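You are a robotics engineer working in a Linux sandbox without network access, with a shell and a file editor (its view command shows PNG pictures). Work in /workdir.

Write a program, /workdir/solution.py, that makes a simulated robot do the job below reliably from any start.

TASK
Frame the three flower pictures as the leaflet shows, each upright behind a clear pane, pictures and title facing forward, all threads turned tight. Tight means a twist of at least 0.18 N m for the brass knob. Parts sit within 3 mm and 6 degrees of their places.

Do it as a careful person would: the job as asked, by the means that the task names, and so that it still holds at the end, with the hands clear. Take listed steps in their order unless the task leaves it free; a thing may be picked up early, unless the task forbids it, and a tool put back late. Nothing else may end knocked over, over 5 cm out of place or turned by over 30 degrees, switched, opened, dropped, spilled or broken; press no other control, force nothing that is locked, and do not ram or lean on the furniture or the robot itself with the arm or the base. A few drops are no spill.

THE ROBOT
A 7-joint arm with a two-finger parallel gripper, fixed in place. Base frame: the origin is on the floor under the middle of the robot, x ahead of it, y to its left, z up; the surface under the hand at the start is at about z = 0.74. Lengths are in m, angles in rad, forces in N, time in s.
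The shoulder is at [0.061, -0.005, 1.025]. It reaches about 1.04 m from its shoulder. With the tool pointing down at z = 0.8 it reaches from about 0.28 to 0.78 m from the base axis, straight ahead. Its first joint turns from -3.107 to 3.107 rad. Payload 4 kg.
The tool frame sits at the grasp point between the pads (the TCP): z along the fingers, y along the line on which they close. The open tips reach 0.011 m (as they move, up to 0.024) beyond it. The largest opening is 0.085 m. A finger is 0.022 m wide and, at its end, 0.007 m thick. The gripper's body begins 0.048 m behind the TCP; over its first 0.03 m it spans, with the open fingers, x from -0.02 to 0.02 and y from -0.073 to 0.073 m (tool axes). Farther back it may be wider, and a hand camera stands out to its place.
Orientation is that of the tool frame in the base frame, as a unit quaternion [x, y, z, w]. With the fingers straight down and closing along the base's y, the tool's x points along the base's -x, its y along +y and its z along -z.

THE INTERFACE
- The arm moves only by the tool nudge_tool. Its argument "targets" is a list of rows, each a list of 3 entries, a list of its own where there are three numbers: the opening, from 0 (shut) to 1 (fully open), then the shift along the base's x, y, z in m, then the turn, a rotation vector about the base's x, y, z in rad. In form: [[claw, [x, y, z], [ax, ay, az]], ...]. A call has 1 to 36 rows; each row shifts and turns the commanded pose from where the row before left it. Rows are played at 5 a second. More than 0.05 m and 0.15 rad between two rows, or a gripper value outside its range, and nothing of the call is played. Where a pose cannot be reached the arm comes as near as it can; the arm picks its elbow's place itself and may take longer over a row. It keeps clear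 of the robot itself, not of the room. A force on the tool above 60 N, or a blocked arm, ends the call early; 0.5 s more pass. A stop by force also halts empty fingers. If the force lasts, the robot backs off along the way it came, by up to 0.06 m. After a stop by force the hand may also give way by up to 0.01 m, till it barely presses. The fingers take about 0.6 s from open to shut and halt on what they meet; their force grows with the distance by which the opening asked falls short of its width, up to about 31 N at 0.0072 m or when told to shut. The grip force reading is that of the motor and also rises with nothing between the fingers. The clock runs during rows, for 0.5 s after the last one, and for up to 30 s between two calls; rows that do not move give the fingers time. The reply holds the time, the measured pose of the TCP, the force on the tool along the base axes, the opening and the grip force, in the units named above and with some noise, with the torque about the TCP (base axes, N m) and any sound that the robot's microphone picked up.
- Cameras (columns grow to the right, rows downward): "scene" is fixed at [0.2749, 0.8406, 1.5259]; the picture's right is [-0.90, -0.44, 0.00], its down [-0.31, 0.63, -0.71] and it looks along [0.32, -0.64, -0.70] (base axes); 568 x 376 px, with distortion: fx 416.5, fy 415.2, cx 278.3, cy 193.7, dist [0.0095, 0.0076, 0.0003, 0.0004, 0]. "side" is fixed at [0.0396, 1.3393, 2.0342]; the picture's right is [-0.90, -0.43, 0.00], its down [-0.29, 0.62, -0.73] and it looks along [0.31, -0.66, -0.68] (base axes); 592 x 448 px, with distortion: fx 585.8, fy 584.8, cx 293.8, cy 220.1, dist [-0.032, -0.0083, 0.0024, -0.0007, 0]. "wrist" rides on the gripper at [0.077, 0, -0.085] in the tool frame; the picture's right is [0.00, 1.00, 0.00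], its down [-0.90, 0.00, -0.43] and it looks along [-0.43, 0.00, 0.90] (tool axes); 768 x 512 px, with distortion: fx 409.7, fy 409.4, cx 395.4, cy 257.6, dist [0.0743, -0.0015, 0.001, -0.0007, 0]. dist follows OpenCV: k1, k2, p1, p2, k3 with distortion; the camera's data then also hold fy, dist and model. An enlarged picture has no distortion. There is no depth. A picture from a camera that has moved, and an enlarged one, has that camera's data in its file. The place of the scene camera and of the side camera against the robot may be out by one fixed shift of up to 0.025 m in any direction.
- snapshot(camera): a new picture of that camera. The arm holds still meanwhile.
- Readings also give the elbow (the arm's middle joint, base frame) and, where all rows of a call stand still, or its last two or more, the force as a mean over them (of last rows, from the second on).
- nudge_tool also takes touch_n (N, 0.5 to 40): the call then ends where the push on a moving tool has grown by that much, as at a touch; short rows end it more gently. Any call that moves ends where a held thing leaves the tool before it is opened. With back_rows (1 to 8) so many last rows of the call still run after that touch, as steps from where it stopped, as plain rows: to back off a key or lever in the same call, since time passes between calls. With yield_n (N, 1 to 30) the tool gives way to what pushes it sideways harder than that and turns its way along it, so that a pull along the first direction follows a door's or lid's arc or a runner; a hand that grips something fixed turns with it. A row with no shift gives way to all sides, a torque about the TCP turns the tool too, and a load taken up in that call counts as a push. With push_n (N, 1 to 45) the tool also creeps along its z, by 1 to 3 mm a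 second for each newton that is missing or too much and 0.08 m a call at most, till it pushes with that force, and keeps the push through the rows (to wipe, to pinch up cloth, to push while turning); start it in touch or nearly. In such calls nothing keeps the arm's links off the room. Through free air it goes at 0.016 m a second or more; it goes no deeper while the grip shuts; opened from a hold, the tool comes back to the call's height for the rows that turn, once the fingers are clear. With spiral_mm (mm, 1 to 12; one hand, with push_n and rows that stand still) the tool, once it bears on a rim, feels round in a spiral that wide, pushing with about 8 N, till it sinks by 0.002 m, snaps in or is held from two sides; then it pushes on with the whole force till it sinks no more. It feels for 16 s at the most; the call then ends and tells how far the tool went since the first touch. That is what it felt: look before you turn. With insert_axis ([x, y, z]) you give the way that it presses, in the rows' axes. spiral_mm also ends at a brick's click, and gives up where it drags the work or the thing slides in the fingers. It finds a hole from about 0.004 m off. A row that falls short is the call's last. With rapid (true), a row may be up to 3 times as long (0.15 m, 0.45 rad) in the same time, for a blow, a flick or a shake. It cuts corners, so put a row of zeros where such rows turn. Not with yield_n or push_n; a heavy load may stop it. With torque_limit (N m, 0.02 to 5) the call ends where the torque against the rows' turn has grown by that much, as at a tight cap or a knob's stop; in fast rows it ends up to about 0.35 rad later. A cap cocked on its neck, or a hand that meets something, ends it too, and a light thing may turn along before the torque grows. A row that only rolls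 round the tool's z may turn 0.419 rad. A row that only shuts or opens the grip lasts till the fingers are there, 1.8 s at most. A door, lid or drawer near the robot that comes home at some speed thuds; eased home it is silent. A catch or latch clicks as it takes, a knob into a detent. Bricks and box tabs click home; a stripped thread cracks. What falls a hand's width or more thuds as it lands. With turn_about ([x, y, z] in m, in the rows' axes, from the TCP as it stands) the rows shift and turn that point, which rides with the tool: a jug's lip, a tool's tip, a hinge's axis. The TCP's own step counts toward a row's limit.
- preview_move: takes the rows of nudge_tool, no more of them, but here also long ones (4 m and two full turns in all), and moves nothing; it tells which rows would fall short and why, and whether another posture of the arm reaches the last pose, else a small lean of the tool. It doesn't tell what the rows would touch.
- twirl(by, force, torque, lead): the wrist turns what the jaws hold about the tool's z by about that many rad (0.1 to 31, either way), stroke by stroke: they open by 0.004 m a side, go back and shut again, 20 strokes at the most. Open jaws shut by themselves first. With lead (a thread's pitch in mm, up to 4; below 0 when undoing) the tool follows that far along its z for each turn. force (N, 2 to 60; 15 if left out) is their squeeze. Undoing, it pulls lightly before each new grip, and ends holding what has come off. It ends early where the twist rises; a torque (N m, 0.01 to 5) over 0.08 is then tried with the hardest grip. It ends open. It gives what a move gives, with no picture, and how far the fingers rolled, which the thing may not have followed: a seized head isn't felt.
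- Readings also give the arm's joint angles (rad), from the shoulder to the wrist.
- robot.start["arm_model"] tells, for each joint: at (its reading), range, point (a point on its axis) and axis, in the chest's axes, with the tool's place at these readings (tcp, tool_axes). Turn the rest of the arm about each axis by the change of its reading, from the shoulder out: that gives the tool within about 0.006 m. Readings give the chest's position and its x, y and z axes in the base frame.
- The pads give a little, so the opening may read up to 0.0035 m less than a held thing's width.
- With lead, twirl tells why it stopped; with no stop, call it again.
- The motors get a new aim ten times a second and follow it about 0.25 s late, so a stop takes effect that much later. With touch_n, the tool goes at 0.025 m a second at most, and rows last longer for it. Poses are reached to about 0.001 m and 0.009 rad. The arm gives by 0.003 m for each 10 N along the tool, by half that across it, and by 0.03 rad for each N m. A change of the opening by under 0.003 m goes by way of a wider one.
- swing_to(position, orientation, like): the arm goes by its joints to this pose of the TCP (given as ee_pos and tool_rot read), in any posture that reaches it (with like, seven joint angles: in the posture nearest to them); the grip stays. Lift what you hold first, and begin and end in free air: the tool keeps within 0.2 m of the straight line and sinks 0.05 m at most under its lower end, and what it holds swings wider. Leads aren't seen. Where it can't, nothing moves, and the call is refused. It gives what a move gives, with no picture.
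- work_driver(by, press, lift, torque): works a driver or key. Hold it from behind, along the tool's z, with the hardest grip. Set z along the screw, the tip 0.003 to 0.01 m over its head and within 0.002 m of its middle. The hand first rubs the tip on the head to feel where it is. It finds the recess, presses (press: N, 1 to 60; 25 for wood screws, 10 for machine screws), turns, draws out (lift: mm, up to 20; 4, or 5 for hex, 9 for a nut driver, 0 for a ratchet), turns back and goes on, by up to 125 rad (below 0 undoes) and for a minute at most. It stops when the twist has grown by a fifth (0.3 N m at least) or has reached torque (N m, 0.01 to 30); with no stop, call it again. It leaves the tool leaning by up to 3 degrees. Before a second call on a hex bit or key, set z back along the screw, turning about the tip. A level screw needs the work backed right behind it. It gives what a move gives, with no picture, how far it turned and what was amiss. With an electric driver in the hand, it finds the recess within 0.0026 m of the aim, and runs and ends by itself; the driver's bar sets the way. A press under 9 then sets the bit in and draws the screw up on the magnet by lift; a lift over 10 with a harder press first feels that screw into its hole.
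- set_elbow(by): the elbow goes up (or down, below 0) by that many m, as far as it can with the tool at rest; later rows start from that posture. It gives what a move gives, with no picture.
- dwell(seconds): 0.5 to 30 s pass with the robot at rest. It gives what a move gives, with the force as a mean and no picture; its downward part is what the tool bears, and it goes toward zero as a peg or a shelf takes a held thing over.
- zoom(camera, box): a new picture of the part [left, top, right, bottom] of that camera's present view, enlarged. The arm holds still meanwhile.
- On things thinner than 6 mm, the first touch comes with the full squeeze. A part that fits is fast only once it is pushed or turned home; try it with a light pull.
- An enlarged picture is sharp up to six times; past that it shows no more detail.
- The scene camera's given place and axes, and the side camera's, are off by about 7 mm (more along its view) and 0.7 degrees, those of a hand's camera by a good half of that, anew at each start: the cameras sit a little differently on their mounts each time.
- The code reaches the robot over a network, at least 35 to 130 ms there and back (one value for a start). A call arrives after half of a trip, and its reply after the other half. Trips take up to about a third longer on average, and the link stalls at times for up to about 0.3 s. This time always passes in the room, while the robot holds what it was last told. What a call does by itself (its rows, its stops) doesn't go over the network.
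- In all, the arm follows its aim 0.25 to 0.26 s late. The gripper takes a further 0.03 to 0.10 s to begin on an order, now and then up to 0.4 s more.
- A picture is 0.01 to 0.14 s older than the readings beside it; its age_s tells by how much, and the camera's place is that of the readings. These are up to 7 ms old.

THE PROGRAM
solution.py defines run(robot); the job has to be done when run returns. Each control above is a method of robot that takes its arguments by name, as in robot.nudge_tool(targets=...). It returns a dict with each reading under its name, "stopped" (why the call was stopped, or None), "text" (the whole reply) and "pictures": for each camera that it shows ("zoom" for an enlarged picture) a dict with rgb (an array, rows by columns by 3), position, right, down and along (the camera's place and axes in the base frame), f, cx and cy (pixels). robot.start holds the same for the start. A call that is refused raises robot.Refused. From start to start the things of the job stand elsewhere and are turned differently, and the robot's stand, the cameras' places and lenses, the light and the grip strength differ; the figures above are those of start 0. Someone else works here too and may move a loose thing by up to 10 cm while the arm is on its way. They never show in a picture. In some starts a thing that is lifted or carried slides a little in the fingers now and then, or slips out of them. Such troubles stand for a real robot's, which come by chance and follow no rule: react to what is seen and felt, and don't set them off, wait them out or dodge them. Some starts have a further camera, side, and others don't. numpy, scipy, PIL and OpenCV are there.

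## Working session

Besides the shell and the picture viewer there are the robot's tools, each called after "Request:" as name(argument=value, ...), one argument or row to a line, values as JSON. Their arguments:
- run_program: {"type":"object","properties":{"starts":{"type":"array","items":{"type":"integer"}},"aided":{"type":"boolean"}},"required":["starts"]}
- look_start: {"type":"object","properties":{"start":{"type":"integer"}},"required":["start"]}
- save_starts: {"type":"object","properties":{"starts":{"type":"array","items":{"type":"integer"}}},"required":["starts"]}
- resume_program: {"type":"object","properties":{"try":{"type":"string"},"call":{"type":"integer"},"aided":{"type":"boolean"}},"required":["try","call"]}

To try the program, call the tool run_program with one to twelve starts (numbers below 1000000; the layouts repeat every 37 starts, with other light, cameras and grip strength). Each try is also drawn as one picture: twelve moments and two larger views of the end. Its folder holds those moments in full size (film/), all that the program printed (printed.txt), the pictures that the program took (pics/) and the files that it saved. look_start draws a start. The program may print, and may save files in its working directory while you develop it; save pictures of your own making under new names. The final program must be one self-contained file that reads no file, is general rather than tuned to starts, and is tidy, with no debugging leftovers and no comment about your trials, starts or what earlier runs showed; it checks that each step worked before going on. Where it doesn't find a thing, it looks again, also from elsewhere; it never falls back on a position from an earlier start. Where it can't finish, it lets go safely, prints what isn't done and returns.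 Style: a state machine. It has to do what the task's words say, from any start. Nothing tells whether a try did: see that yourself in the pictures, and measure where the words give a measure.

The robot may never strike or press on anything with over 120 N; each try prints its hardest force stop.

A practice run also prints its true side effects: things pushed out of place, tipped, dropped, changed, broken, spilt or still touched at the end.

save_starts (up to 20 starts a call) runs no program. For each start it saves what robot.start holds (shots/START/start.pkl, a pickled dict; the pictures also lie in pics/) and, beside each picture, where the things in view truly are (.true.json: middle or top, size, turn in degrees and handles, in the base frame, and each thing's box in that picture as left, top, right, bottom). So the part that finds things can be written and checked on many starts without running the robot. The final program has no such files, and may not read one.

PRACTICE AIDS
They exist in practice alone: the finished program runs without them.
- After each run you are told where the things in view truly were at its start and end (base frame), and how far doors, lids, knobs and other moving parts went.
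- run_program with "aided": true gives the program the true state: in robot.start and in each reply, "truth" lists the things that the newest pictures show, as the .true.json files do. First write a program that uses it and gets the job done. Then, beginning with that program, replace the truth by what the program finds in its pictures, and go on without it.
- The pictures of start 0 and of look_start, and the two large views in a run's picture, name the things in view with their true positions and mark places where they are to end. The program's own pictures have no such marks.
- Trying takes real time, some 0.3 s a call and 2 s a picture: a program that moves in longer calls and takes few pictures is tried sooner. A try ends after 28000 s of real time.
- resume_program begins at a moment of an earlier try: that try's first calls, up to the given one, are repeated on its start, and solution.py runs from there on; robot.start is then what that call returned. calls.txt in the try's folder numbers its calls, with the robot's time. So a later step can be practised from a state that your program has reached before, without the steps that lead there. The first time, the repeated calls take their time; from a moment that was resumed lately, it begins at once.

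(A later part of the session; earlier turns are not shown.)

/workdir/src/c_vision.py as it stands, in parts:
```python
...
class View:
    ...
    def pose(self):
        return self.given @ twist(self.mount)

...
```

Request:
run_program(
  starts=[0,1,2,5,7,12,16,19],
  aided=true,
)

```text
start 0: the program ran to its end; ended at 1382 s after 492 calls; force stops 0; side effects: tf rose on the floor; picture: runs/023_start0/film.png
truly, at the start (base frame, m): grooved post middle [0.512, 0.07, 0.766], turned -90.0 degrees; grooved post middle [0.512, 0.015, 0.766], turned -90.0 degrees; grooved post middle [0.512, -0.04, 0.766], turned -90.0 degrees; grooved post middle [0.512, -0.095, 0.766], turned -90.0 degrees; fern picture middle [0.595, 0.615, 0.808], turned -90.0 degrees; acrylic pane middle [0.625, -0.015, 0.808], turned -90.0 degrees; rose picture middle [0.485, 0.545, 0.808], turned -90.0 degrees; acrylic pane middle [0.68, -0.015, 0.808], turned -90.0 degrees; poppy picture middle [0.705, 0.535, 0.808], turned -90.0 degrees; acrylic pane middle [0.735, -0.015, 0.808], turned -90.0 degrees; top rail middle [0.56, 0.275, 0.759], turned -90.0 degrees; title plate middle [0.485, 0.375, 0.763], turned -90.0 degrees; brass knob middle [0.423, 0.187, 0.755], turned -68.0 degrees; brass knob middle [0.784, 0.13, 0.755], turned -32.0 degrees
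truly, at the end (base frame, m): grooved post middle [0.665, 0.419, 0.829], turned -88.0 degrees; grooved post middle [0.665, 0.13, 0.829], turned -91.0 degrees; grooved post middle [0.665, 0.227, 0.829], turned -91.0 degrees; grooved post middle [0.665, 0.323, 0.829], turned -90.0 degrees; fern picture middle [0.671, 0.371, 0.828], turned -91.0 degrees; acrylic pane middle [0.625, -0.015, 0.808], turned -90.0 degrees; rose picture middle [0.583, 0.424, 0.064], turned 154.0 degrees; acrylic pane middle [0.68, -0.015, 0.808], turned -90.0 degrees; poppy picture middle [0.671, 0.179, 0.828], turned -90.0 degrees; acrylic pane middle [0.735, -0.015, 0.808], turned -90.0 degrees; top rail middle [0.56, 0.275, 0.759], turned -90.0 degrees; title plate middle [0.485, 0.375, 0.763], turned -90.0 degrees; brass knob middle [0.423, 0.187, 0.755], turned -68.0 degrees; brass knob middle [0.784, 0.13, 0.755], turned -32.0 degrees; frame foot middle [0.657, 0.275, 0.831], turned -90.0 degrees; framing board middle [0.605, 0.275, 0.753], turned -90.0 degrees
The frame is built, but the title plate is not seen in its place and the knob is not seen in its place.

start 1: the program ran to its end; ended at 1186 s after 596 calls; force stops 0; side effects: none; picture: runs/023_start1/film.png
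truly, at the start (base frame, m): grooved post middle [0.305, -0.207, 0.766], turned -135.0 degrees; grooved post middle [0.267, -0.245, 0.766], turned -135.0 degrees; grooved post middle [0.228, -0.284, 0.766], turned -135.0 degrees; grooved post middle [0.189, -0.323, 0.766], turned -135.0 degrees; fern picture middle [0.75, 0.12, 0.808], turned -135.0 degrees; acrylic pane middle [0.325, -0.347, 0.808], turned -135.0 degrees; rose picture middle [0.622, 0.148, 0.808], turned -135.0 degrees; acrylic pane middle [0.364, -0.385, 0.808], turned -135.0 degrees; poppy picture middle [0.771, -0.014, 0.808], turned -135.0 degrees; acrylic pane middle [0.403, -0.424, 0.808], turned -135.0 degrees; top rail middle [0.655, -0.219, 0.759], turned -123.0 degrees; title plate middle [0.502, 0.028, 0.763], turned -135.0 degrees; brass knob middle [0.172, -0.202, 0.755], turned 154.0 degrees; brass knob middle [0.346, -0.176, 0.767], turned -9.0 degrees; frame foot middle [0.553, -0.164, 0.831], turned -135.0 degrees; framing board middle [0.516, -0.127, 0.753], turned -135.0 degrees
truly, at the end (base frame, m): grooved post middle [0.66, -0.068, 0.829], turned -136.0 degrees; grooved post middle [0.524, -0.204, 0.829], turned 44.0 degrees; grooved post middle [0.592, -0.136, 0.829], turned -137.0 degrees; grooved post middle [0.457, -0.272, 0.829], turned 45.0 degrees; fern picture middle [0.631, -0.107, 0.828], turned -135.0 degrees; acrylic pane middle [0.325, -0.347, 0.808], turned -135.0 degrees; rose picture middle [0.562, -0.175, 0.828], turned -135.0 degrees; acrylic pane middle [0.364, -0.385, 0.808], turned -135.0 degrees; poppy picture middle [0.632, -0.153, 0.803], turned -137.0 degrees; acrylic pane middle [0.403, -0.424, 0.808], turned -135.0 degrees; top rail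 middle [0.655, -0.219, 0.759], turned -123.0 degrees; title plate middle [0.502, 0.028, 0.763], turned -135.0 degrees; brass knob middle [0.172, -0.202, 0.755], turned 154.0 degrees; brass knob middle [0.346, -0.176, 0.767], turned -9.0 degrees; frame foot middle [0.553, -0.164, 0.831], turned -135.0 degrees; framing board middle [0.516, -0.127, 0.753], turned -135.0 degrees
The frame is built, but the title plate is not seen in its place.

start 2: the program ran to its end; ended at 2051 s after 655 calls; force stops 0; side effects: tf rose on the floor; picture: runs/023_start2/film.png
truly, at the start (base frame, m): grooved post middle [0.412, 0.07, 0.766], turned -90.0 degrees; grooved post middle [0.412, 0.015, 0.766], turned -90.0 degrees; grooved post middle [0.412, -0.04, 0.766], turned -90.0 degrees; grooved post middle [0.412, -0.095, 0.766], turned -90.0 degrees; fern picture middle [0.495, 0.615, 0.808], turned -90.0 degrees; acrylic pane middle [0.525, -0.015, 0.808], turned -90.0 degrees; rose picture middle [0.385, 0.545, 0.808], turned -90.0 degrees; acrylic pane middle [0.58, -0.015, 0.808], turned -90.0 degrees; poppy picture middle [0.605, 0.535, 0.808], turned -90.0 degrees; acrylic pane middle [0.635, -0.015, 0.808], turned -90.0 degrees; top rail middle [0.43, 0.279, 0.759], turned 86.0 degrees; title plate middle [0.385, 0.375, 0.763], turned -90.0 degrees; brass knob middle [0.308, 0.398, 0.755], turned -136.0 degrees; brass knob middle [0.646, 0.086, 0.767], turned 128.0 degrees; framing board middle [0.505, 0.275, 0.753], turned -90.0 degrees; frame foot middle [0.557, 0.275, 0.831], turned -90.0 degrees
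truly, at the end (base frame, m): grooved post middle [0.565, 0.323, 0.829], turned -90.0 degrees; grooved post middle [0.565, 0.227, 0.829], turned 90.0 degrees; grooved post middle [0.565, 0.131, 0.829], turned 90.0 degrees; grooved post middle [0.564, 0.419, 0.829], turned -89.0 degrees; fern picture middle [0.571, 0.372, 0.828], turned -89.0 degrees; acrylic pane middle [0.525, -0.015, 0.808], turned -90.0 degrees; rose picture middle [0.51, 0.688, 0.001], turned -71.0 degrees; acrylic pane middle [0.58, -0.015, 0.808], turned -90.0 degrees; poppy picture middle [0.604, 0.393, 0.803], turned -89.0 degrees; acrylic pane middle [0.635, -0.015, 0.808], turned -90.0 degrees; top rail middle [0.43, 0.279, 0.759], turned 86.0 degrees; title plate middle [0.385, 0.375, 0.763], turned -90.0 degrees; brass knob middle [0.308, 0.398, 0.755], turned -136.0 degrees; brass knob middle [0.646, 0.086, 0.767], turned 128.0 degrees; frame foot middle [0.557, 0.275, 0.831], turned -90.0 degrees; framing board middle [0.505, 0.275, 0.753], turned -90.0 degrees

start 5: the program ran to its end; ended at 820 s after 385 calls; force stops 0; side effects: none; picture: runs/023_start5/film.png
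truly, at the start (base frame, m): grooved post middle [0.562, 0.02, 0.766], turned -90.0 degrees; grooved post middle [0.562, -0.035, 0.766], turned -90.0 degrees; grooved post middle [0.562, -0.09, 0.766], turned -90.0 degrees; grooved post middle [0.562, -0.145, 0.766], turned -90.0 degrees; fern picture middle [0.645, 0.565, 0.808], turned -90.0 degrees; acrylic pane middle [0.675, -0.065, 0.808], turned -90.0 degrees; rose picture middle [0.535, 0.495, 0.808], turned -90.0 degrees; acrylic pane middle [0.73, -0.065, 0.808], turned -90.0 degrees; poppy picture middle [0.755, 0.485, 0.808], turned -90.0 degrees; acrylic pane middle [0.785, -0.065, 0.808], turned -90.0 degrees; top rail middle [0.61, 0.225, 0.759], turned -90.0 degrees; title plate middle [0.535, 0.325, 0.763], turned -90.0 degrees; brass knob middle [0.7, 0.008, 0.767], turned 128.0 degrees; brass knob middle [0.517, 0.236, 0.767], turned -112.0 degrees; framing board middle [0.655, 0.225, 0.753], turned -90.0 degrees; frame foot middle [0.707, 0.225, 0.831], turned -90.0 degrees
truly, at the end (base frame, m): grooved post middle [0.715, 0.082, 0.829], turned -92.0 degrees; grooved post middle [0.715, 0.178, 0.829], turned 89.0 degrees; grooved post middle [0.716, 0.274, 0.829], turned 91.0 degrees; grooved post middle [0.716, 0.37, 0.829], turned -91.0 degrees; fern picture middle [0.722, 0.322, 0.828], turned -90.0 degrees; acrylic pane middle [0.675, -0.065, 0.808], turned -90.0 degrees; rose picture middle [0.722, 0.226, 0.828], turned -90.0 degrees; acrylic pane middle [0.73, -0.065, 0.808], turned -90.0 degrees; poppy picture middle [0.722, 0.13, 0.828], turned -90.0 degrees; acrylic pane middle [0.785, -0.065, 0.808], turned -90.0 degrees; top rail middle [0.609, 0.225, 0.759], turned -90.0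 degrees; title plate middle [0.535, 0.325, 0.763], turned -90.0 degrees; brass knob middle [0.7, 0.008, 0.767], turned 128.0 degrees; brass knob middle [0.517, 0.236, 0.767], turned -112.0 degrees; frame foot middle [0.708, 0.226, 0.831], turned -90.0 degrees; framing board middle [0.655, 0.225, 0.753], turned -90.0 degrees
The frame is built, but the title plate is not seen in its place.

start 7: the program ran to its end; ended at 2007 s after 744 calls; force stops 0; side effects: tf poppy is still touched; picture: runs/023_start7/film.png
truly, at the start (base frame, m): grooved post middle [0.462, 0.12, 0.766], turned -90.0 degrees; grooved post middle [0.462, 0.065, 0.766], turned -90.0 degrees; grooved post middle [0.462, 0.01, 0.766], turned -90.0 degrees; grooved post middle [0.462, -0.045, 0.766], turned -90.0 degrees; fern picture middle [0.545, 0.665, 0.808], turned -90.0 degrees; acrylic pane middle [0.575, 0.035, 0.808], turned -90.0 degrees; rose picture middle [0.435, 0.595, 0.808], turned -90.0 degrees; acrylic pane middle [0.63, 0.035, 0.808], turned -90.0 degrees; poppy picture middle [0.655, 0.585, 0.808], turned -90.0 degrees; acrylic pane middle [0.685, 0.035, 0.808], turned -90.0 degrees; top rail middle [0.689, 0.407, 0.759], turned -91.0 degrees; title plate middle [0.435, 0.425, 0.763], turned -90.0 degrees; brass knob middle [0.555, 0.539, 0.767], turned -120.0 degrees; brass knob middle [0.442, 0.491, 0.767], turned -33.0 degrees; framing board middle [0.555, 0.325, 0.753], turned -90.0 degrees; frame foot middle [0.607, 0.325, 0.831], turned -90.0 degrees
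truly, at the end (base frame, m): grooved post middle [0.615, 0.373, 0.829], turned -90.0 degrees; grooved post middle [0.615, 0.181, 0.829], turned 90.0 degrees; grooved post middle [0.615, 0.277, 0.829], turned -91.0 degrees; grooved post middle [0.615, 0.469, 0.829], turned -90.0 degrees; fern picture middle [0.587, 0.566, 0.762], turned 176.0 degrees; acrylic pane middle [0.575, 0.035, 0.808], turned -90.0 degrees; rose picture middle [0.622, 0.325, 0.828], turned -90.0 degrees; acrylic pane middle [0.63, 0.035, 0.808], turned -90.0 degrees; poppy picture middle [0.655, 0.585, 0.837], turned -90.0 degrees; acrylic pane middle [0.685, 0.035, 0.808], turned -90.0 degrees; top rail middle [0.689, 0.407, 0.759], turned -91.0 degrees; title plate middle [0.435, 0.425, 0.763], turned -90.0 degrees; brass knob middle [0.537, 0.546, 0.764], turned -129.0 degrees; brass knob middle [0.442, 0.491, 0.767], turned -33.0 degrees; frame foot middle [0.607, 0.325, 0.831], turned -90.0 degrees; framing board middle [0.555, 0.325, 0.753], turned -90.0 degrees

start 12: the program ran to its end; ended at 1580 s after 683 calls; force stops 0; side effects: none; picture: runs/023_start12/film.png
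truly, at the start (base frame, m): grooved post middle [0.512, 0.02, 0.766], turned -90.0 degrees; grooved post middle [0.512, -0.035, 0.766], turned -90.0 degrees; grooved post middle [0.512, -0.09, 0.766], turned -90.0 degrees; grooved post middle [0.512, -0.145, 0.766], turned -90.0 degrees; fern picture middle [0.595, 0.565, 0.808], turned -90.0 degrees; acrylic pane middle [0.625, -0.065, 0.808], turned -90.0 degrees; rose picture middle [0.485, 0.495, 0.808], turned -90.0 degrees; acrylic pane middle [0.68, -0.065, 0.808], turned -90.0 degrees; poppy picture middle [0.705, 0.485, 0.808], turned -90.0 degrees; acrylic pane middle [0.735, -0.065, 0.808], turned -90.0 degrees; top rail middle [0.769, 0.455, 0.759], turned 93.0 degrees; title plate middle [0.485, 0.325, 0.763], turned -90.0 degrees; brass knob middle [0.425, 0.535, 0.755], turned -45.0 degrees; brass knob middle [0.414, -0.148, 0.755], turned 176.0 degrees; framing board middle [0.605, 0.225, 0.753], turned -90.0 degrees; frame foot middle [0.657, 0.225, 0.831], turned -90.0 degrees
truly, at the end (base frame, m): grooved post middle [0.665, 0.37, 0.829], turned -90.0 degrees; grooved post middle [0.665, 0.177, 0.829], turned 90.0 degrees; grooved post middle [0.665, 0.081, 0.829], turned -91.0 degrees; grooved post middle [0.665, 0.273, 0.829], turned -91.0 degrees; fern picture middle [0.671, 0.321, 0.828], turned -90.0 degrees; acrylic pane middle [0.625, -0.065, 0.808], turned -90.0 degrees; rose picture middle [0.485, 0.495, 0.808], turned -90.0 degrees; acrylic pane middle [0.68, -0.065, 0.808], turned -90.0 degrees; poppy picture middle [0.807, -0.068, 0.749], turned -90.0 degrees; acrylic pane middle [0.735, -0.065, 0.808], turned 90.0 degrees; top rail middle [0.769, 0.455, 0.759], turned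 93.0 degrees; title plate middle [0.485, 0.325, 0.763], turned -90.0 degrees; brass knob middle [0.425, 0.535, 0.755], turned -45.0 degrees; brass knob middle [0.414, -0.148, 0.755], turned 176.0 degrees; frame foot middle [0.657, 0.225, 0.831], turned -90.0 degrees; framing board middle [0.605, 0.225, 0.753], turned -90.0 degrees
Stopped: the arm cannot rise. Not done: poppy picture

start 16: the program ran to its end; ended at 1697 s after 863 calls; force stops 0; side effects: none; picture: runs/023_start16/film.png
truly, at the start (base frame, m): grooved post middle [0.412, 0.07, 0.766], turned -90.0 degrees; grooved post middle [0.412, 0.015, 0.766], turned -90.0 degrees; grooved post middle [0.412, -0.04, 0.766], turned -90.0 degrees; grooved post middle [0.412, -0.095, 0.766], turned -90.0 degrees; fern picture middle [0.495, 0.615, 0.808], turned -90.0 degrees; acrylic pane middle [0.525, -0.015, 0.808], turned -90.0 degrees; rose picture middle [0.385, 0.545, 0.808], turned -90.0 degrees; acrylic pane middle [0.58, -0.015, 0.808], turned -90.0 degrees; poppy picture middle [0.605, 0.535, 0.808], turned -90.0 degrees; acrylic pane middle [0.635, -0.015, 0.808], turned -90.0 degrees; top rail middle [0.685, 0.301, 0.755], turned -89.0 degrees; title plate middle [0.385, 0.375, 0.763], turned -90.0 degrees; brass knob middle [0.481, 0.32, 0.767], turned -158.0 degrees; brass knob middle [0.39, 0.301, 0.767], turned 32.0 degrees; framing board middle [0.505, 0.275, 0.753], turned -90.0 degrees; frame foot middle [0.557, 0.275, 0.831], turned -90.0 degrees
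truly, at the end (base frame, m): grooved post middle [0.565, 0.324, 0.829], turned -90.0 degrees; grooved post middle [0.565, 0.227, 0.829], turned 90.0 degrees; grooved post middle [0.565, 0.131, 0.829], turned -90.0 degrees; grooved post middle [0.564, 0.419, 0.829], turned -90.0 degrees; fern picture middle [0.52, 0.314, 0.78], turned -180.0 degrees; acrylic pane middle [0.525, -0.015, 0.808], turned -90.0 degrees; rose picture middle [0.571, 0.276, 0.828], turned -90.0 degrees; acrylic pane middle [0.58, -0.015, 0.808], turned -90.0 degrees; poppy picture middle [0.571, 0.18, 0.828], turned -90.0 degrees; acrylic pane middle [0.635, -0.015, 0.808], turned -90.0 degrees; top rail middle [0.685, 0.301, 0.754], turned -89.0 degrees; title plate middle [0.385, 0.375, 0.763], turned -90.0 degrees; brass knob middle [0.481, 0.32, 0.767], turned -158.0 degrees; brass knob middle [0.39, 0.301, 0.767], turned 32.0 degrees; frame foot middle [0.557, 0.275, 0.831], turned -90.0 degrees; framing board middle [0.505, 0.275, 0.753], turned -90.0 degrees
The frame is built, but the title plate is not seen in its place.

start 19: the program ran to its end; ended at 1744 s after 677 calls; force stops 0; side effects: none; picture: runs/023_start19/film.png
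truly, at the start (base frame, m): grooved post middle [0.412, 0.12, 0.766], turned -90.0 degrees; grooved post middle [0.412, 0.065, 0.766], turned -90.0 degrees; grooved post middle [0.412, 0.01, 0.766], turned -90.0 degrees; grooved post middle [0.412, -0.045, 0.766], turned -90.0 degrees; fern picture middle [0.495, 0.665, 0.808], turned -90.0 degrees; acrylic pane middle [0.525, 0.035, 0.808], turned -90.0 degrees; rose picture middle [0.385, 0.595, 0.808], turned -90.0 degrees; acrylic pane middle [0.58, 0.035, 0.808], turned -90.0 degrees; poppy picture middle [0.605, 0.585, 0.808], turned -90.0 degrees; acrylic pane middle [0.635, 0.035, 0.808], turned -90.0 degrees; top rail middle [0.316, 0.468, 0.747], turned -89.0 degrees; title plate middle [0.385, 0.425, 0.763], turned -90.0 degrees; brass knob middle [0.653, 0.257, 0.767], turned -30.0 degrees; brass knob middle [0.408, 0.199, 0.767], turned -53.0 degrees; framing board middle [0.505, 0.325, 0.753], turned -90.0 degrees
truly, at the end (base frame, m): grooved post middle [0.568, 0.374, 0.829], turned -89.0 degrees; grooved post middle [0.566, 0.278, 0.829], turned -91.0 degrees; grooved post middle [0.566, 0.181, 0.829], turned -91.0 degrees; grooved post middle [0.569, 0.47, 0.829], turned -91.0 degrees; fern picture middle [0.498, 0.666, 0.808], turned -90.0 degrees; acrylic pane middle [0.525, 0.035, 0.808], turned -90.0 degrees; rose picture middle [0.573, 0.326, 0.828], turned -91.0 degrees; acrylic pane middle [0.58, 0.035, 0.808], turned -90.0 degrees; poppy picture middle [0.573, 0.231, 0.828], turned -91.0 degrees; acrylic pane middle [0.635, 0.035, 0.808], turned -90.0 degrees; top rail middle [0.316, 0.468, 0.747], turned -89.0 degrees; title plate middle [0.385, 0.425, 0.763], turned -90.0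 degrees; brass knob middle [0.653, 0.257, 0.767], turned -30.0 degrees; brass knob middle [0.408, 0.199, 0.767], turned -53.0 degrees; frame foot middle [0.559, 0.326, 0.831], turned -91.0 degrees; framing board middle [0.505, 0.325, 0.753], turned -90.0 degrees
The frame is built, but the title plate is not seen in its place and the top rail is not seen in its place and the knob is not seen in its place and the fern picture is not seen in its place.
```

```bash
cd /workdir; cat > ev.sh <<'EOF'
#!/bin/bash
# events of a run, compact
grep -E "INJECTED|SETBACK|SKIP| plan |fallen |TIME|low swing|aloft|dragged|touch|REFUSED" runs/$1/notes.txt | sed -E 's/np\.(float64|True_|False_)//g; s/array//g; s/; the commanded pose.*//; s/ picture//; s/ +/ /g' | awk -v a=${2:-0} -v b=${3:-99999} '{n=substr($1,2)+0; if(n>=a&&n<=b) print}' | grep -v "plan post" | cut -c1-${4:-150}
EOF
chmod +x ev.sh; for s in 0 1 2; do echo "--- $s"; ./ev.sh 023_start$s | grep -v REFUSED; done
```

```text
--- 0
#76 t174 SETBACK in approach the post is not where it was
#164 t340 plan fern [-0.07 0.34 0.056] to [0.006 0.096 0.076] tilt 60 cost 0.384 fall 0.048 0.016
#177 t362 INJECTED DROP 6 [0.627 0.351 0.97 ] 0.000
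#177 t362 SETBACK in carry the held thing left the tool
#195 t405 fallen fern [((1.07), , ([-0.032, 0.142, 0.076]), ([-0.22, 0. , 0.97])), ((1.07), , ([-0.032, 0.142, 0.076]), ([-0.22, 0. , 0.97])), ((0.61)
#195 t405 plan fern [-0.032 0.142 0.076] to [0.006 0.096 0.076] tilt 25 cost 0.868 fall 0.048 0.016
#216 t445 plan rose [-0.18 0.27 0.056] to [0.006 0. 0.076] tilt 60 cost 0.224 fall 0.028 0.016
#231 t473 INJECTED DROP 9 [0.404 0.538 0.872] 0.000
#231 t473 SETBACK in carry the held thing left the tool
#248 t498 fallen rose [(0.5, False, ([-0.311, 0.438, -0.013]), ([ 1. , 0.02, -0.01])), ((0.42), , ([-0.326, 0.47 , -0.013]), ([-1. , -0.01, -0.01])), 
#254 t521 fallen rose [(0.46, False, ([-0.2 , 0.483, 0.023]), ([0.59, 0.81, 0.01])), (0.33, False, ([-0.204, 0.263, 0.051]), ([0.35, 0.02, 0.94])), (0
#260 t546 fallen rose [(0.56, False, ([-0.055, 0.128, 0.079]), ([ 0.58, -0.13, 0.81])), (0.55, False, ([-0.053, 0.12 , 0.049]), ([ 0.85, 0.52, -0.01])
#266 t577 fallen rose [((0.51), , ([-0.019, 0.103, 0.069]), ([0.06, 1. , 0.03])), (0.39, False, ([-0.061, 0.117, 0.048]), ([-0.85, 0.52, -0.07])), (0.
#272 t602 fallen rose [((0.63), , ([-0.021, 0.08 , 0.111]), ([ 0.05, 1. , -0. ])), ((0.5), , ([-0.019, 0.098, 0.069]), ([0.07, 1. , 0.01])), ((0.5), ,
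#278 t626 fallen rose [((0.54), , ([-0.017, 0.098, 0.067]), ([ 0.06, 1. , -0. ])), ((0.52), , ([-0.022, 0.096, 0.095]), ([-0.17, -0. , -0.99])), ((0.5
#284 t655 fallen rose [(0.6, False, ([-0.015, 0.098, 0.106]), ([ 0.01, -1. , -0. ])), ((0.47), , ([-0.018, 0.094, 0.082]), ([ 0.07, 0.03, -1. ])), (0.
#284 t655 SKIP rose not found: rose picture
#284 t655 plan poppy [0.04 0.261 0.056] to [ 0.007 -0.096 0.076] tilt 60 cost 0.384 fall 0.048 0.016
#300 t693 low swing True 6 [ 0.486 0.402 0. 1.973 2.038 0.47 -2.344] [ 0.504 0.401 0.03 1.974 2.059 0.456 -2.365]
#303 t696 INJECTED DROP 0 [0.667 0.179 1.031] 0.000
#303 t696 SETBACK in carry the held thing left the tool
#320 t730 fallen poppy [((0.49), , ([-0.036, -0.098, 0.063]), ([ 0.37, 0.93, -0. ])), (0.43, False, ([-0.028, -0.015, 0.076]), ([0.31, 0.95, 0.01])), 
#326 t758 fallen poppy [((0.51), , ([-0.05 , 0.014, 0.062]), ([ 0.02, -1. , 0.01])), (0.5, False, ([-0.035, -0.008, 0.061]), ([ 0.38, 0.92, -0. ])), (
#332 t788 fallen poppy [((0.63), , ([-0.019, -0.001, 0.085]), ([0.01, 0. , 1. ])), ((0.6), , ([ 0.021, -0.013, 0.068]), ([-0.15, -0.99, 0.01])), ((0.5
#332 t788 plan poppy [-0.019 -0.001 0.085] to [-0.138 -0.243 0.051] tilt 5 cost 6.400 fall 0.000 0.016
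#343 t831 SETBACK in grasp the fingers missed the poppy
#361 t868 fallen poppy [((0.46), , ([-0.029, -0.009, 0.085]), ([-0.22, -0.09, -0.97])), (0.36, False, ([-0.052, 0.004, 0.085]), ([-0.19, 0.06, 0.98]))
#369 t908 fallen poppy [(0.52, False, ([-0.032, -0.102, 0.061]), ([0.32, 0.95, 0.02])), ((0.51), , ([ 0.007, -0.281, 0.071]), ([ 0.03, -0.01, -1. ])),
#375 t938 fallen poppy [((0.75), , ([-0.017, -0. , 0.081]), ([-0.01, -0.01, -1. ])), (0.63, False, ([0.018, 0.095, 0.079]), ([-0.07, -1. , -0. ])), ((
#375 t938 plan poppy [-0.017 -0. 0.081] to [-0.138 -0.321 0.051] tilt 40 cost 7.470 fall 0.000 0.006
#387 t981 SETBACK in grasp the fingers missed the poppy
#405 t1014 fallen poppy [(0.51, False, ([-0.033, -0.097, 0.061]), ([-0.33, 0.94, 0. ])), ((0.45), , ([-0.028, 0.005, 0.083]), ([-0.21, -0.03, 0.98])),
#411 t1045 fallen poppy [(0.51, False, ([-0.033, -0.097, 0.061]), ([-0.33, 0.94, 0. ])), (0.48, False, ([-0.046, -0.009, 0.068]), ([ 0.5 , 0.83, -0.23
#417 t1078 fallen poppy [((0.67), , ([-0.013, 0.093, 0.095]), ([-0. , -0.01, 1. ])), (0.65, False, ([-0.013, 0.089, 0.088]), ([-0.02, -0.05, -1. ])), 
#417 t1078 plan poppy [-0.013 0.093 0.095] to [-0.116 -0.314 0.051] tilt 60 cost 6.520 fall 0.000 0.006
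#429 t1126 SETBACK in grasp the fingers missed the poppy
#446 t1157 fallen poppy [(0.59, False, ([-0.043, 0.102, 0.063]), ([0.57, 0.82, 0.1 ])), (0.57, False, ([-0.02 , 0.105, 0.081]), ([0.08, 0.18, 0.98])),
#452 t1186 fallen poppy [((0.6), , ([-0.031, -0.012, 0.065]), ([ 0.32, -0.95, -0.03])), ((0.51), , ([-0.036, 0.004, 0.083]), ([ 0.02, -0.06, 1. ])), (
#459 t1225 fallen poppy [((0.62), , ([-0.014, 0.093, 0.084]), ([-0.03, 0.04, -1. ])), ((0.61), , ([-0.022, -0.002, 0.082]), ([ 0.07, 0.03, -1. ])), ((
#466 t1261 fallen poppy [(0.62, False, ([-0.014, -0.001, 0.058]), ([-0.02, 1. , -0.01])), ((0.61), , ([-0.016, -0.003, 0.082]), ([-0.02, -0.01, -1. ])
#472 t1294 fallen poppy [(0.55, False, ([-0.018, 0.006, 0.066]), ([-0.03, -1. , 0.02])), ((0.55), , ([-0.04 , 0.012, 0.07 ]), ([-0.06, 1. , 0. ])), ((
#478 t1325 fallen poppy [((0.46), , ([-0.191, 0.261, 0.031]), ([-0.48, -0.88, 0. ])), (0.42, False, ([0.023, 0.064, 0.085]), ([-0.15, 0.86, -0.5 ])), 
#486 t1357 fallen poppy [(0.53, False, ([0.014, 0.096, 0.064]), ([-0.02, -1. , 0.01])), (0.47, False, ([-0.01 , 0.257, 0.047]), ([-0.83, 0.02, 0.56]))
#486 t1357 SKIP poppy not found: poppy picture
--- 1
#56 t126 low swing True 8 [ 0.373 0.53 0. 1.932 1.658 1.042 -2.411] [ 0.374 0.531 0.005 1.934 1.665 1.037 -2.417]
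#93 t200 SETBACK in approach the post is not where it was
#113 t240 SETBACK in grasp the fingers missed the post
#185 t370 low swing True 10 [-1.548 1.031 0. 2.187 1.014 -1.432 0.065] [-1.559 1.03 -0.012 2.189 1.012 -1.422 0.075]
#218 t421 plan fern [-0.07 0.34 0.056] to [0.006 0.096 0.076] tilt 60 cost 0.384 fall 0.048 0.016
#232 t448 INJECTED DROP 5 [0.698 0.151 0.978] 0.000
#232 t448 SETBACK in carry the held thing left the tool
#249 t473 fallen fern [((0.94), , ([-0.052, 0.324, 0.015]), ([-0.98, -0. , -0.21])), ((0.68), , ([-0.053, 0.326, 0.004]), ([-1. , -0.02, -0.04])), (0.
#249 t473 plan fern [-0.052 0.324 0.015] to [-0.171 -0.039 0.002] tilt 100 cost 7.879 fall 0.000 0.006
#270 t516 plan fern [-0.171 -0.039 0.002] to [0.006 0.096 0.076] tilt 60 cost 3.443 fall 0.052 0.006
#294 t558 plan rose [-0.18 0.271 0.056] to [0.007 0. 0.076] tilt 20 cost 0.392 fall 0.024 0.016
#307 t577 INJECTED DROP 9 [ 0.561 -0.173 1.019] 0.000
#307 t577 SETBACK in carry the held thing left the tool
#325 t612 fallen rose [(0.79, False, ([ 0.126, -0.026, 0.017]), ([-1. , 0.01, 0.01])), (0.33, False, ([0.092, 0.199, 0.039]), ([-0.42, 0.91, -0.05])),
#325 t612 plan rose [ 0.126 -0.026 0.017] to [-0.18 0.27 0.056] tilt -90 cost 8.232 fall 0.000 0.016
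#373 t703 SETBACK in try_again the rose does not go in
#415 t756 SETBACK in try_again the rose does not go in
#452 t810 SETBACK in try_again the rose does not go in
#463 t822 plan rose [-0.18 0.27 0.056] to [-0.18 0.27 0.056] tilt 15 cost 1.749 fall 0.000 0.016
#483 t859 SETBACK in verify the rose is not where it was put
#498 t881 fallen rose [((0.98), , ([-0.181, 0.271, 0.056]), ([0.1, 0. , 1. ])), ((0.95), , ([-0.181, 0.271, 0.056]), ([0.09, 0. , 1. ])), ((0.91), , (
#498 t881 plan rose [-0.181 0.271 0.056] to [0.007 0. 0.076] tilt -5 cost 0.627 fall 0.020 0.016
#519 t922 plan poppy [0.04 0.26 0.056] to [ 0.006 -0.096 0.076] tilt 15 cost 0.584 fall 0.048 0.016
#532 t939 INJECTED DROP 7 [ 0.588 -0.213 1.006] 0.000
#532 t939 SETBACK in carry the held thing left the tool
#549 t970 fallen poppy [((0.48), , ([0.195, 0.079, 0.06 ]), ([-0.64, -0.74, 0.2 ])), (0.44, False, ([ 0.21, -0.06, 0.05]), ([-0.55, 0.83, -0.05])), (0
#555 t999 fallen poppy [(0.38, False, ([-0.05 , -0.02 , 0.067]), ([-0.01, 0.99, 0.1 ])), (0.35, False, ([0.199, 0.079, 0.068]), ([0.59, 0.77, 0.25])),
#561 t1029 fallen poppy [((0.57), , ([-0.018, 0.002, 0.067]), ([ 0.08, 1. , -0. ])), (0.53, False, ([-0.021, 0.001, 0.08 ]), ([ 0.08, 0.01, -1. ])), (
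#568 t1063 fallen poppy [((0.47), , ([-0.014, -0.09 , 0.081]), ([ 0.03, 0.09, -1. ])), (0.41, False, ([-0.032, 0.006, 0.085]), ([0.14, 0.04, 0.99])), 
#575 t1092 fallen poppy [((0.53), , ([-0.047, 0.133, 0.082]), ([ 0.44, 0.18, -0.88])), (0.46, False, ([-0.079, 0.12 , 0.052]), ([0.65, 0.75, 0.11])), 
#582 t1123 fallen poppy [(0.44, False, ([-0.06 , 0.117, 0.062]), ([0.76, 0.04, 0.65])), (0.4, False, ([-0.007, 0.259, 0.053]), ([-0.77, -0.07, 0.63]))
#589 t1159 fallen poppy [(0.49, False, ([-0.091, 0.134, 0.051]), ([ 0.66, 0. , -0.76])), (0.42, False, ([-0.089, 0.131, 0.064]), ([ 0.68, 0. , -0.74])
#589 t1159 SKIP poppy not found: poppy picture
--- 2
#57 t139 low swing False 12 [ 1.147 0.789 0. 1.816 -1.339 -1.13 0.542] [ 1.094 0.438 0.681 1.611 -0.035 0.339 -0.405]
#115 t258 low swing True 12 [-0.604 1.03 0. 2.194 0.856 -1.446 0.063] [-0.616 1.03 -0.012 2.194 0.86 -1.435 0.072]
#189 t386 plan fern [-0.07 0.34 0.056] to [0.006 0.096 0.076] tilt 60 cost 0.384 fall 0.048 0.016
#203 t418 INJECTED DROP 32 [0.565 0.37 1.03 ] 0.000
#203 t418 SETBACK in carry the held thing left the tool
#220 t453 fallen fern [((1.07), , ([0.018, 0.119, 0.077]), ([ 0.06, -0. , 1. ])), (0.45, False, ([ 0.14 , -0.101, 0.07 ]), ([ 0.87, -0.49, -0. ])), (0
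#220 t453 plan fern [0.018 0.119 0.077] to [0.006 0.096 0.076] tilt 20 cost 0.584 fall 0.048 0.016
#240 t497 plan rose [-0.18 0.27 0.056] to [0.007 0. 0.076] tilt 60 cost 0.224 fall 0.028 0.016
#255 t525 INJECTED DROP 12 [0.3 0.571 0.918] 0.000
#255 t525 SETBACK in carry the held thing left the tool
#272 t548 fallen rose [((0.53), , ([-0.31 , 0.454, -0.012]), ([-1. , 0.04, 0.01])), (0.5, False, ([-0.265, 0.102, 0.043]), ([-0.62, 0.01, 0.79])), (0.
#278 t572 fallen rose [((0.53), , ([-0.31 , 0.454, -0.012]), ([-1. , 0.04, 0.01])), ((0.51), , ([-0.31 , 0.455, -0.014]), ([-1. , 0.01, 0. ])), (0.51,
#284 t601 fallen rose [((0.5), , ([-0.31 , 0.453, -0.012]), ([-1. , 0.05, 0.01])), ((0.45), , ([-0.256, 0.085, 0.031]), ([-0.62, -0.79, -0. ])), (0.43
#290 t627 fallen rose [(0.51, False, ([-0.219, 0.482, 0.017]), ([0.66, 0.75, 0.01])), ((0.51), , ([-0.31 , 0.454, -0.013]), ([-1. , 0.01, 0.01])), (0.
#296 t652 fallen rose [(0.63, False, ([-0.064, 0.119, 0.066]), ([-0.76, 0.11, -0.64])), (0.47, False, ([-0.066, 0.112, 0.069]), ([ 0.76, -0.2 , -0.62]
#296 t652 plan rose [-0.064 0.119 0.066] to [-0.18 0.27 0.056] tilt 0 cost 1.501 fall 0.000 0.016
#299 t678 SETBACK in approach the rose is not where it was
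#318 t717 fallen rose [((0.53), , ([-0.057, 0.007, 0.084]), ([ 0.29, 0.06, -0.96])), (0.44, False, ([-0.016, 0.094, 0.071]), ([ 0.03, 1. , -0.02])), (
#324 t746 fallen rose [((0.53), , ([-0.057, 0.007, 0.084]), ([ 0.29, 0.06, -0.96])), (0.44, False, ([-0.016, 0.094, 0.071]), ([ 0.03, 1. , -0.02])), (
#330 t776 fallen rose [((0.66), , ([-0.015, 0.077, 0.083]), ([-0., 0., -1.])), ((0.57), , ([-0.03 , 0.002, 0.081]), ([-0.08, 0.03, -1. ])), ((0.57), ,
#330 t776 plan rose [-0.015 0.077 0.083] to [-0.18 0.27 0.056] tilt inf cost 5.023 fall 0.000 0.016
#339 t818 SETBACK in grasp the fingers missed the rose
#357 t856 fallen rose [(0.55, False, ([-0.045, -0.012, 0.065]), ([-0.56, -0.83, 0.07])), ((0.48), , ([-0.028, -0.002, 0.087]), ([-0.24, -0.03, -0.97])
#364 t891 fallen rose [((0.48), , ([-0.028, -0.002, 0.087]), ([-0.24, -0.03, -0.97])), (0.46, False, ([-0.041, 0.005, 0.06 ]), ([ 0.58, -0.82, -0.01])
#372 t934 fallen rose [(0.58, False, ([-0.038, 0.022, 0.084]), ([ 0.33, -0.14, 0.93])), (0.44, False, ([-0.047, 0.002, 0.08 ]), ([ 0.3 , -0.06, 0.95])
#378 t963 fallen rose [((0.49), , ([-0.029, 0.009, 0.089]), ([-0.27, -0.07, -0.96])), ((0.48), , ([-0.026, 0.034, 0.088]), ([-0.26, -0.15, -0.95])), (
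#384 t997 fallen rose [((0.48), , ([-0.045, -0.11 , 0.063]), ([-0.08, -1. , -0.05])), (0.4, False, ([0.035, 0.165, 0.056]), ([0.11, 0.99, 0.01])), (0.
#390 t1018 fallen rose [(0.67, False, ([-0.014, -0.096, 0.069]), ([-0.03, 1. , 0.01])), (0.56, False, ([0.019, 0.007, 0.071]), ([0.04, 1. , 0.04])), (
#390 t1018 plan rose [-0.014 -0.096 0.069] to [-0.18 0.27 0.056] tilt inf cost 4.937 fall 0.000 0.016
#393 t1042 SETBACK in approach the rose is not where it was
#410 t1079 fallen rose [((0.52), , ([-0.028, -0.001, 0.081]), ([ 0.18, 0. , -0.98])), (0.45, False, ([-0.037, 0.003, 0.064]), ([0.47, 0.88, 0.06])), (
#416 t1111 fallen rose [((0.52), , ([-0.028, -0.001, 0.081]), ([ 0.18, 0. , -0.98])), (0.45, False, ([-0.037, 0.003, 0.064]), ([0.47, 0.88, 0.06])), (
#422 t1142 fallen rose [((0.61), , ([-0.068, 0.001, 0.077]), ([-0.36, 0.01, 0.93])), ((0.53), , ([-0.015, -0.096, 0.081]), ([-0.01, -0.01, -1. ])), ((
#429 t1188 fallen rose [(0.52, False, ([0.038, 0.062, 0.081]), ([ 0.35, -0.31, 0.88])), (0.49, False, ([-0.088, 0.126, 0.05 ]), ([ 0.63, 0. , -0.78]))
#435 t1219 fallen rose [(0.51, False, ([0.027, 0.094, 0.088]), ([-0.25, 0.41, 0.87])), (0.49, False, ([0.027, 0.077, 0.088]), ([ 0.24, -0.25, 0.94])),
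#441 t1247 fallen rose [(0.53, False, ([0.029, 0.055, 0.098]), ([-0.21, -0.01, -0.98])), (0.49, False, ([ 0.04 , -0.023, 0.041]), ([-0.14, 0.99, -0.01
#449 t1279 fallen rose [(0.46, False, ([0.027, 0.082, 0.089]), ([ 0.2 , -0.36, 0.91])), (0.46, False, ([0.033, 0.081, 0.062]), ([0.02, 0.91, 0.42])), 
#449 t1279 SKIP rose not found: rose picture
#449 t1279 plan poppy [0.04 0.26 0.056] to [ 0.006 -0.096 0.076] tilt 25 cost 0.584 fall 0.048 0.016
#462 t1321 INJECTED DROP 7 [0.617 0.337 0.998] 0.000
#462 t1321 SETBACK in carry the held thing left the tool
#481 t1358 fallen poppy [((0.52), , ([ 0.164, -0.021, 0.069]), ([-0.56, 0.81, -0.18])), ((0.43), , ([0.17 , 0.1 , 0.067]), ([-0.28, 0.95, -0.12])), (0
#489 t1392 fallen poppy [((0.91), , ([0.039, 0.118, 0.052]), ([-0.42, -0. , 0.91])), ((0.48), , ([0.169, 0.12 , 0.067]), ([-0.37, 0.93, 0.05])), (0.47
#489 t1392 plan DRAG poppy [0.039 0.118 0.052] [0.03 0.052 0. ] [ 0.089 0.33 -0.94 ]
#509 t1464 fallen poppy [((0.53), , ([-0.02 , 0.098, 0.067]), ([ 0.02, 1. , -0.01])), ((0.51), , ([0.132, 0.087, 0.082]), ([ 0.35, 0.13, -0.93])), ((0
#517 t1494 fallen poppy [((0.54), , ([-0.019, 0.099, 0.067]), ([0.02, 1. , 0. ])), ((0.44), , ([-0.044, 0.027, 0.081]), ([-0.07, -0.02, 1. ])), (0.44,
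#524 t1532 fallen poppy [((0.7), , ([-0.014, -0.002, 0.067]), ([-0.02, 1. , 0. ])), ((0.5), , ([-0.012, 0.007, 0.076]), ([-0.02, -0.02, -1. ])), ((0.4
#524 t1532 plan poppy [-0.014 -0.002 0.067] to [-0.18 0.27 0.056] tilt inf cost 6.074 fall 0.000 0.006
#527 t1563 SETBACK in approach the poppy is not where it was
#544 t1598 fallen poppy [((0.49), , ([-0.029, 0.001, 0.089]), ([-0.26, 0.01, 0.97])), ((0.48), , ([-0.026, 0.008, 0.083]), ([-0.21, -0.09, 0.97])), ((
#550 t1629 fallen poppy [((0.49), , ([-0.029, 0.001, 0.089]), ([-0.26, 0.01, 0.97])), ((0.48), , ([-0.026, 0.008, 0.083]), ([-0.21, -0.09, 0.97])), ((
#556 t1657 fallen poppy [(0.64, False, ([0.055, 0.088, 0.041]), ([0.04, 1. , 0. ])), (0.59, False, ([0.065, 0.087, 0.038]), ([-0.12, -0.99, 0.02])), (
#556 t1657 plan DRAG poppy [0.055 0.088 0.041] [ 0.005 -0.03 -0. ] [-0.198 0.74 -0.643]
#580 t1748 fallen poppy [((0.56), , ([0.167, 0.106, 0.047]), ([-0.48, 0.87, 0.03])), (0.45, False, ([-0.034, -0.009, 0.063]), ([ 0.39, 0.92, -0.01])),
#588 t1779 fallen poppy [(0.45, False, ([-0.034, -0.009, 0.063]), ([ 0.39, 0.92, -0.01])), (0.44, False, ([0.172, 0.092, 0.067]), ([0.56, 0.83, 0.07])
#594 t1808 fallen poppy [((0.55), , ([-0.022, 0.106, 0.067]), ([0.08, 1. , 0.01])), ((0.5), , ([0.031, 0.104, 0.063]), ([-0.38, -0.92, -0. ])), ((0.5)
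#600 t1836 fallen poppy [((0.64), , ([0.038, 0.118, 0.048]), ([-0.42, 0. , -0.91])), ((0.57), , ([ 0.168, -0.035, 0.051]), ([-0.48, 0.88, 0. ])), ((0.
#600 t1836 plan DRAG poppy [0.038 0.118 0.048] [0.028 0.01 0. ] [ 0.242 0.242 -0.94 ]
#604 t1867 touch [0.6 -0.2 -16.0 | -1 3 -4]
#605 t1870 dragged [28.9 9.9 -18.7 | -1 3 -4] [-0.2, -0.2, 0.8] None
#622 t1906 fallen poppy [((0.49), , ([0.017, 0.027, 0.118]), ([ 0. , -0.01, 1. ])), ((0.47), , ([0.133, 0.087, 0.084]), ([ 0.36, 0.16, -0.92])), ((0.4
#628 t1934 fallen poppy [((0.47), , ([0.133, 0.087, 0.084]), ([ 0.36, 0.16, -0.92])), ((0.46), , ([-0.017, 0.066, 0.082]), ([0. , 0.16, 0.99])), ((0.4
#635 t1975 fallen poppy [(0.8, False, ([0.015, 0.098, 0.068]), ([-0. , -1. , 0.01])), (0.73, False, ([0.019, 0.002, 0.067]), ([ 0.03, -1. , 0.01])), (
#635 t1975 SETBACK in choose_drag there is no way to take the poppy
#654 t2051 TIME LIMIT
```

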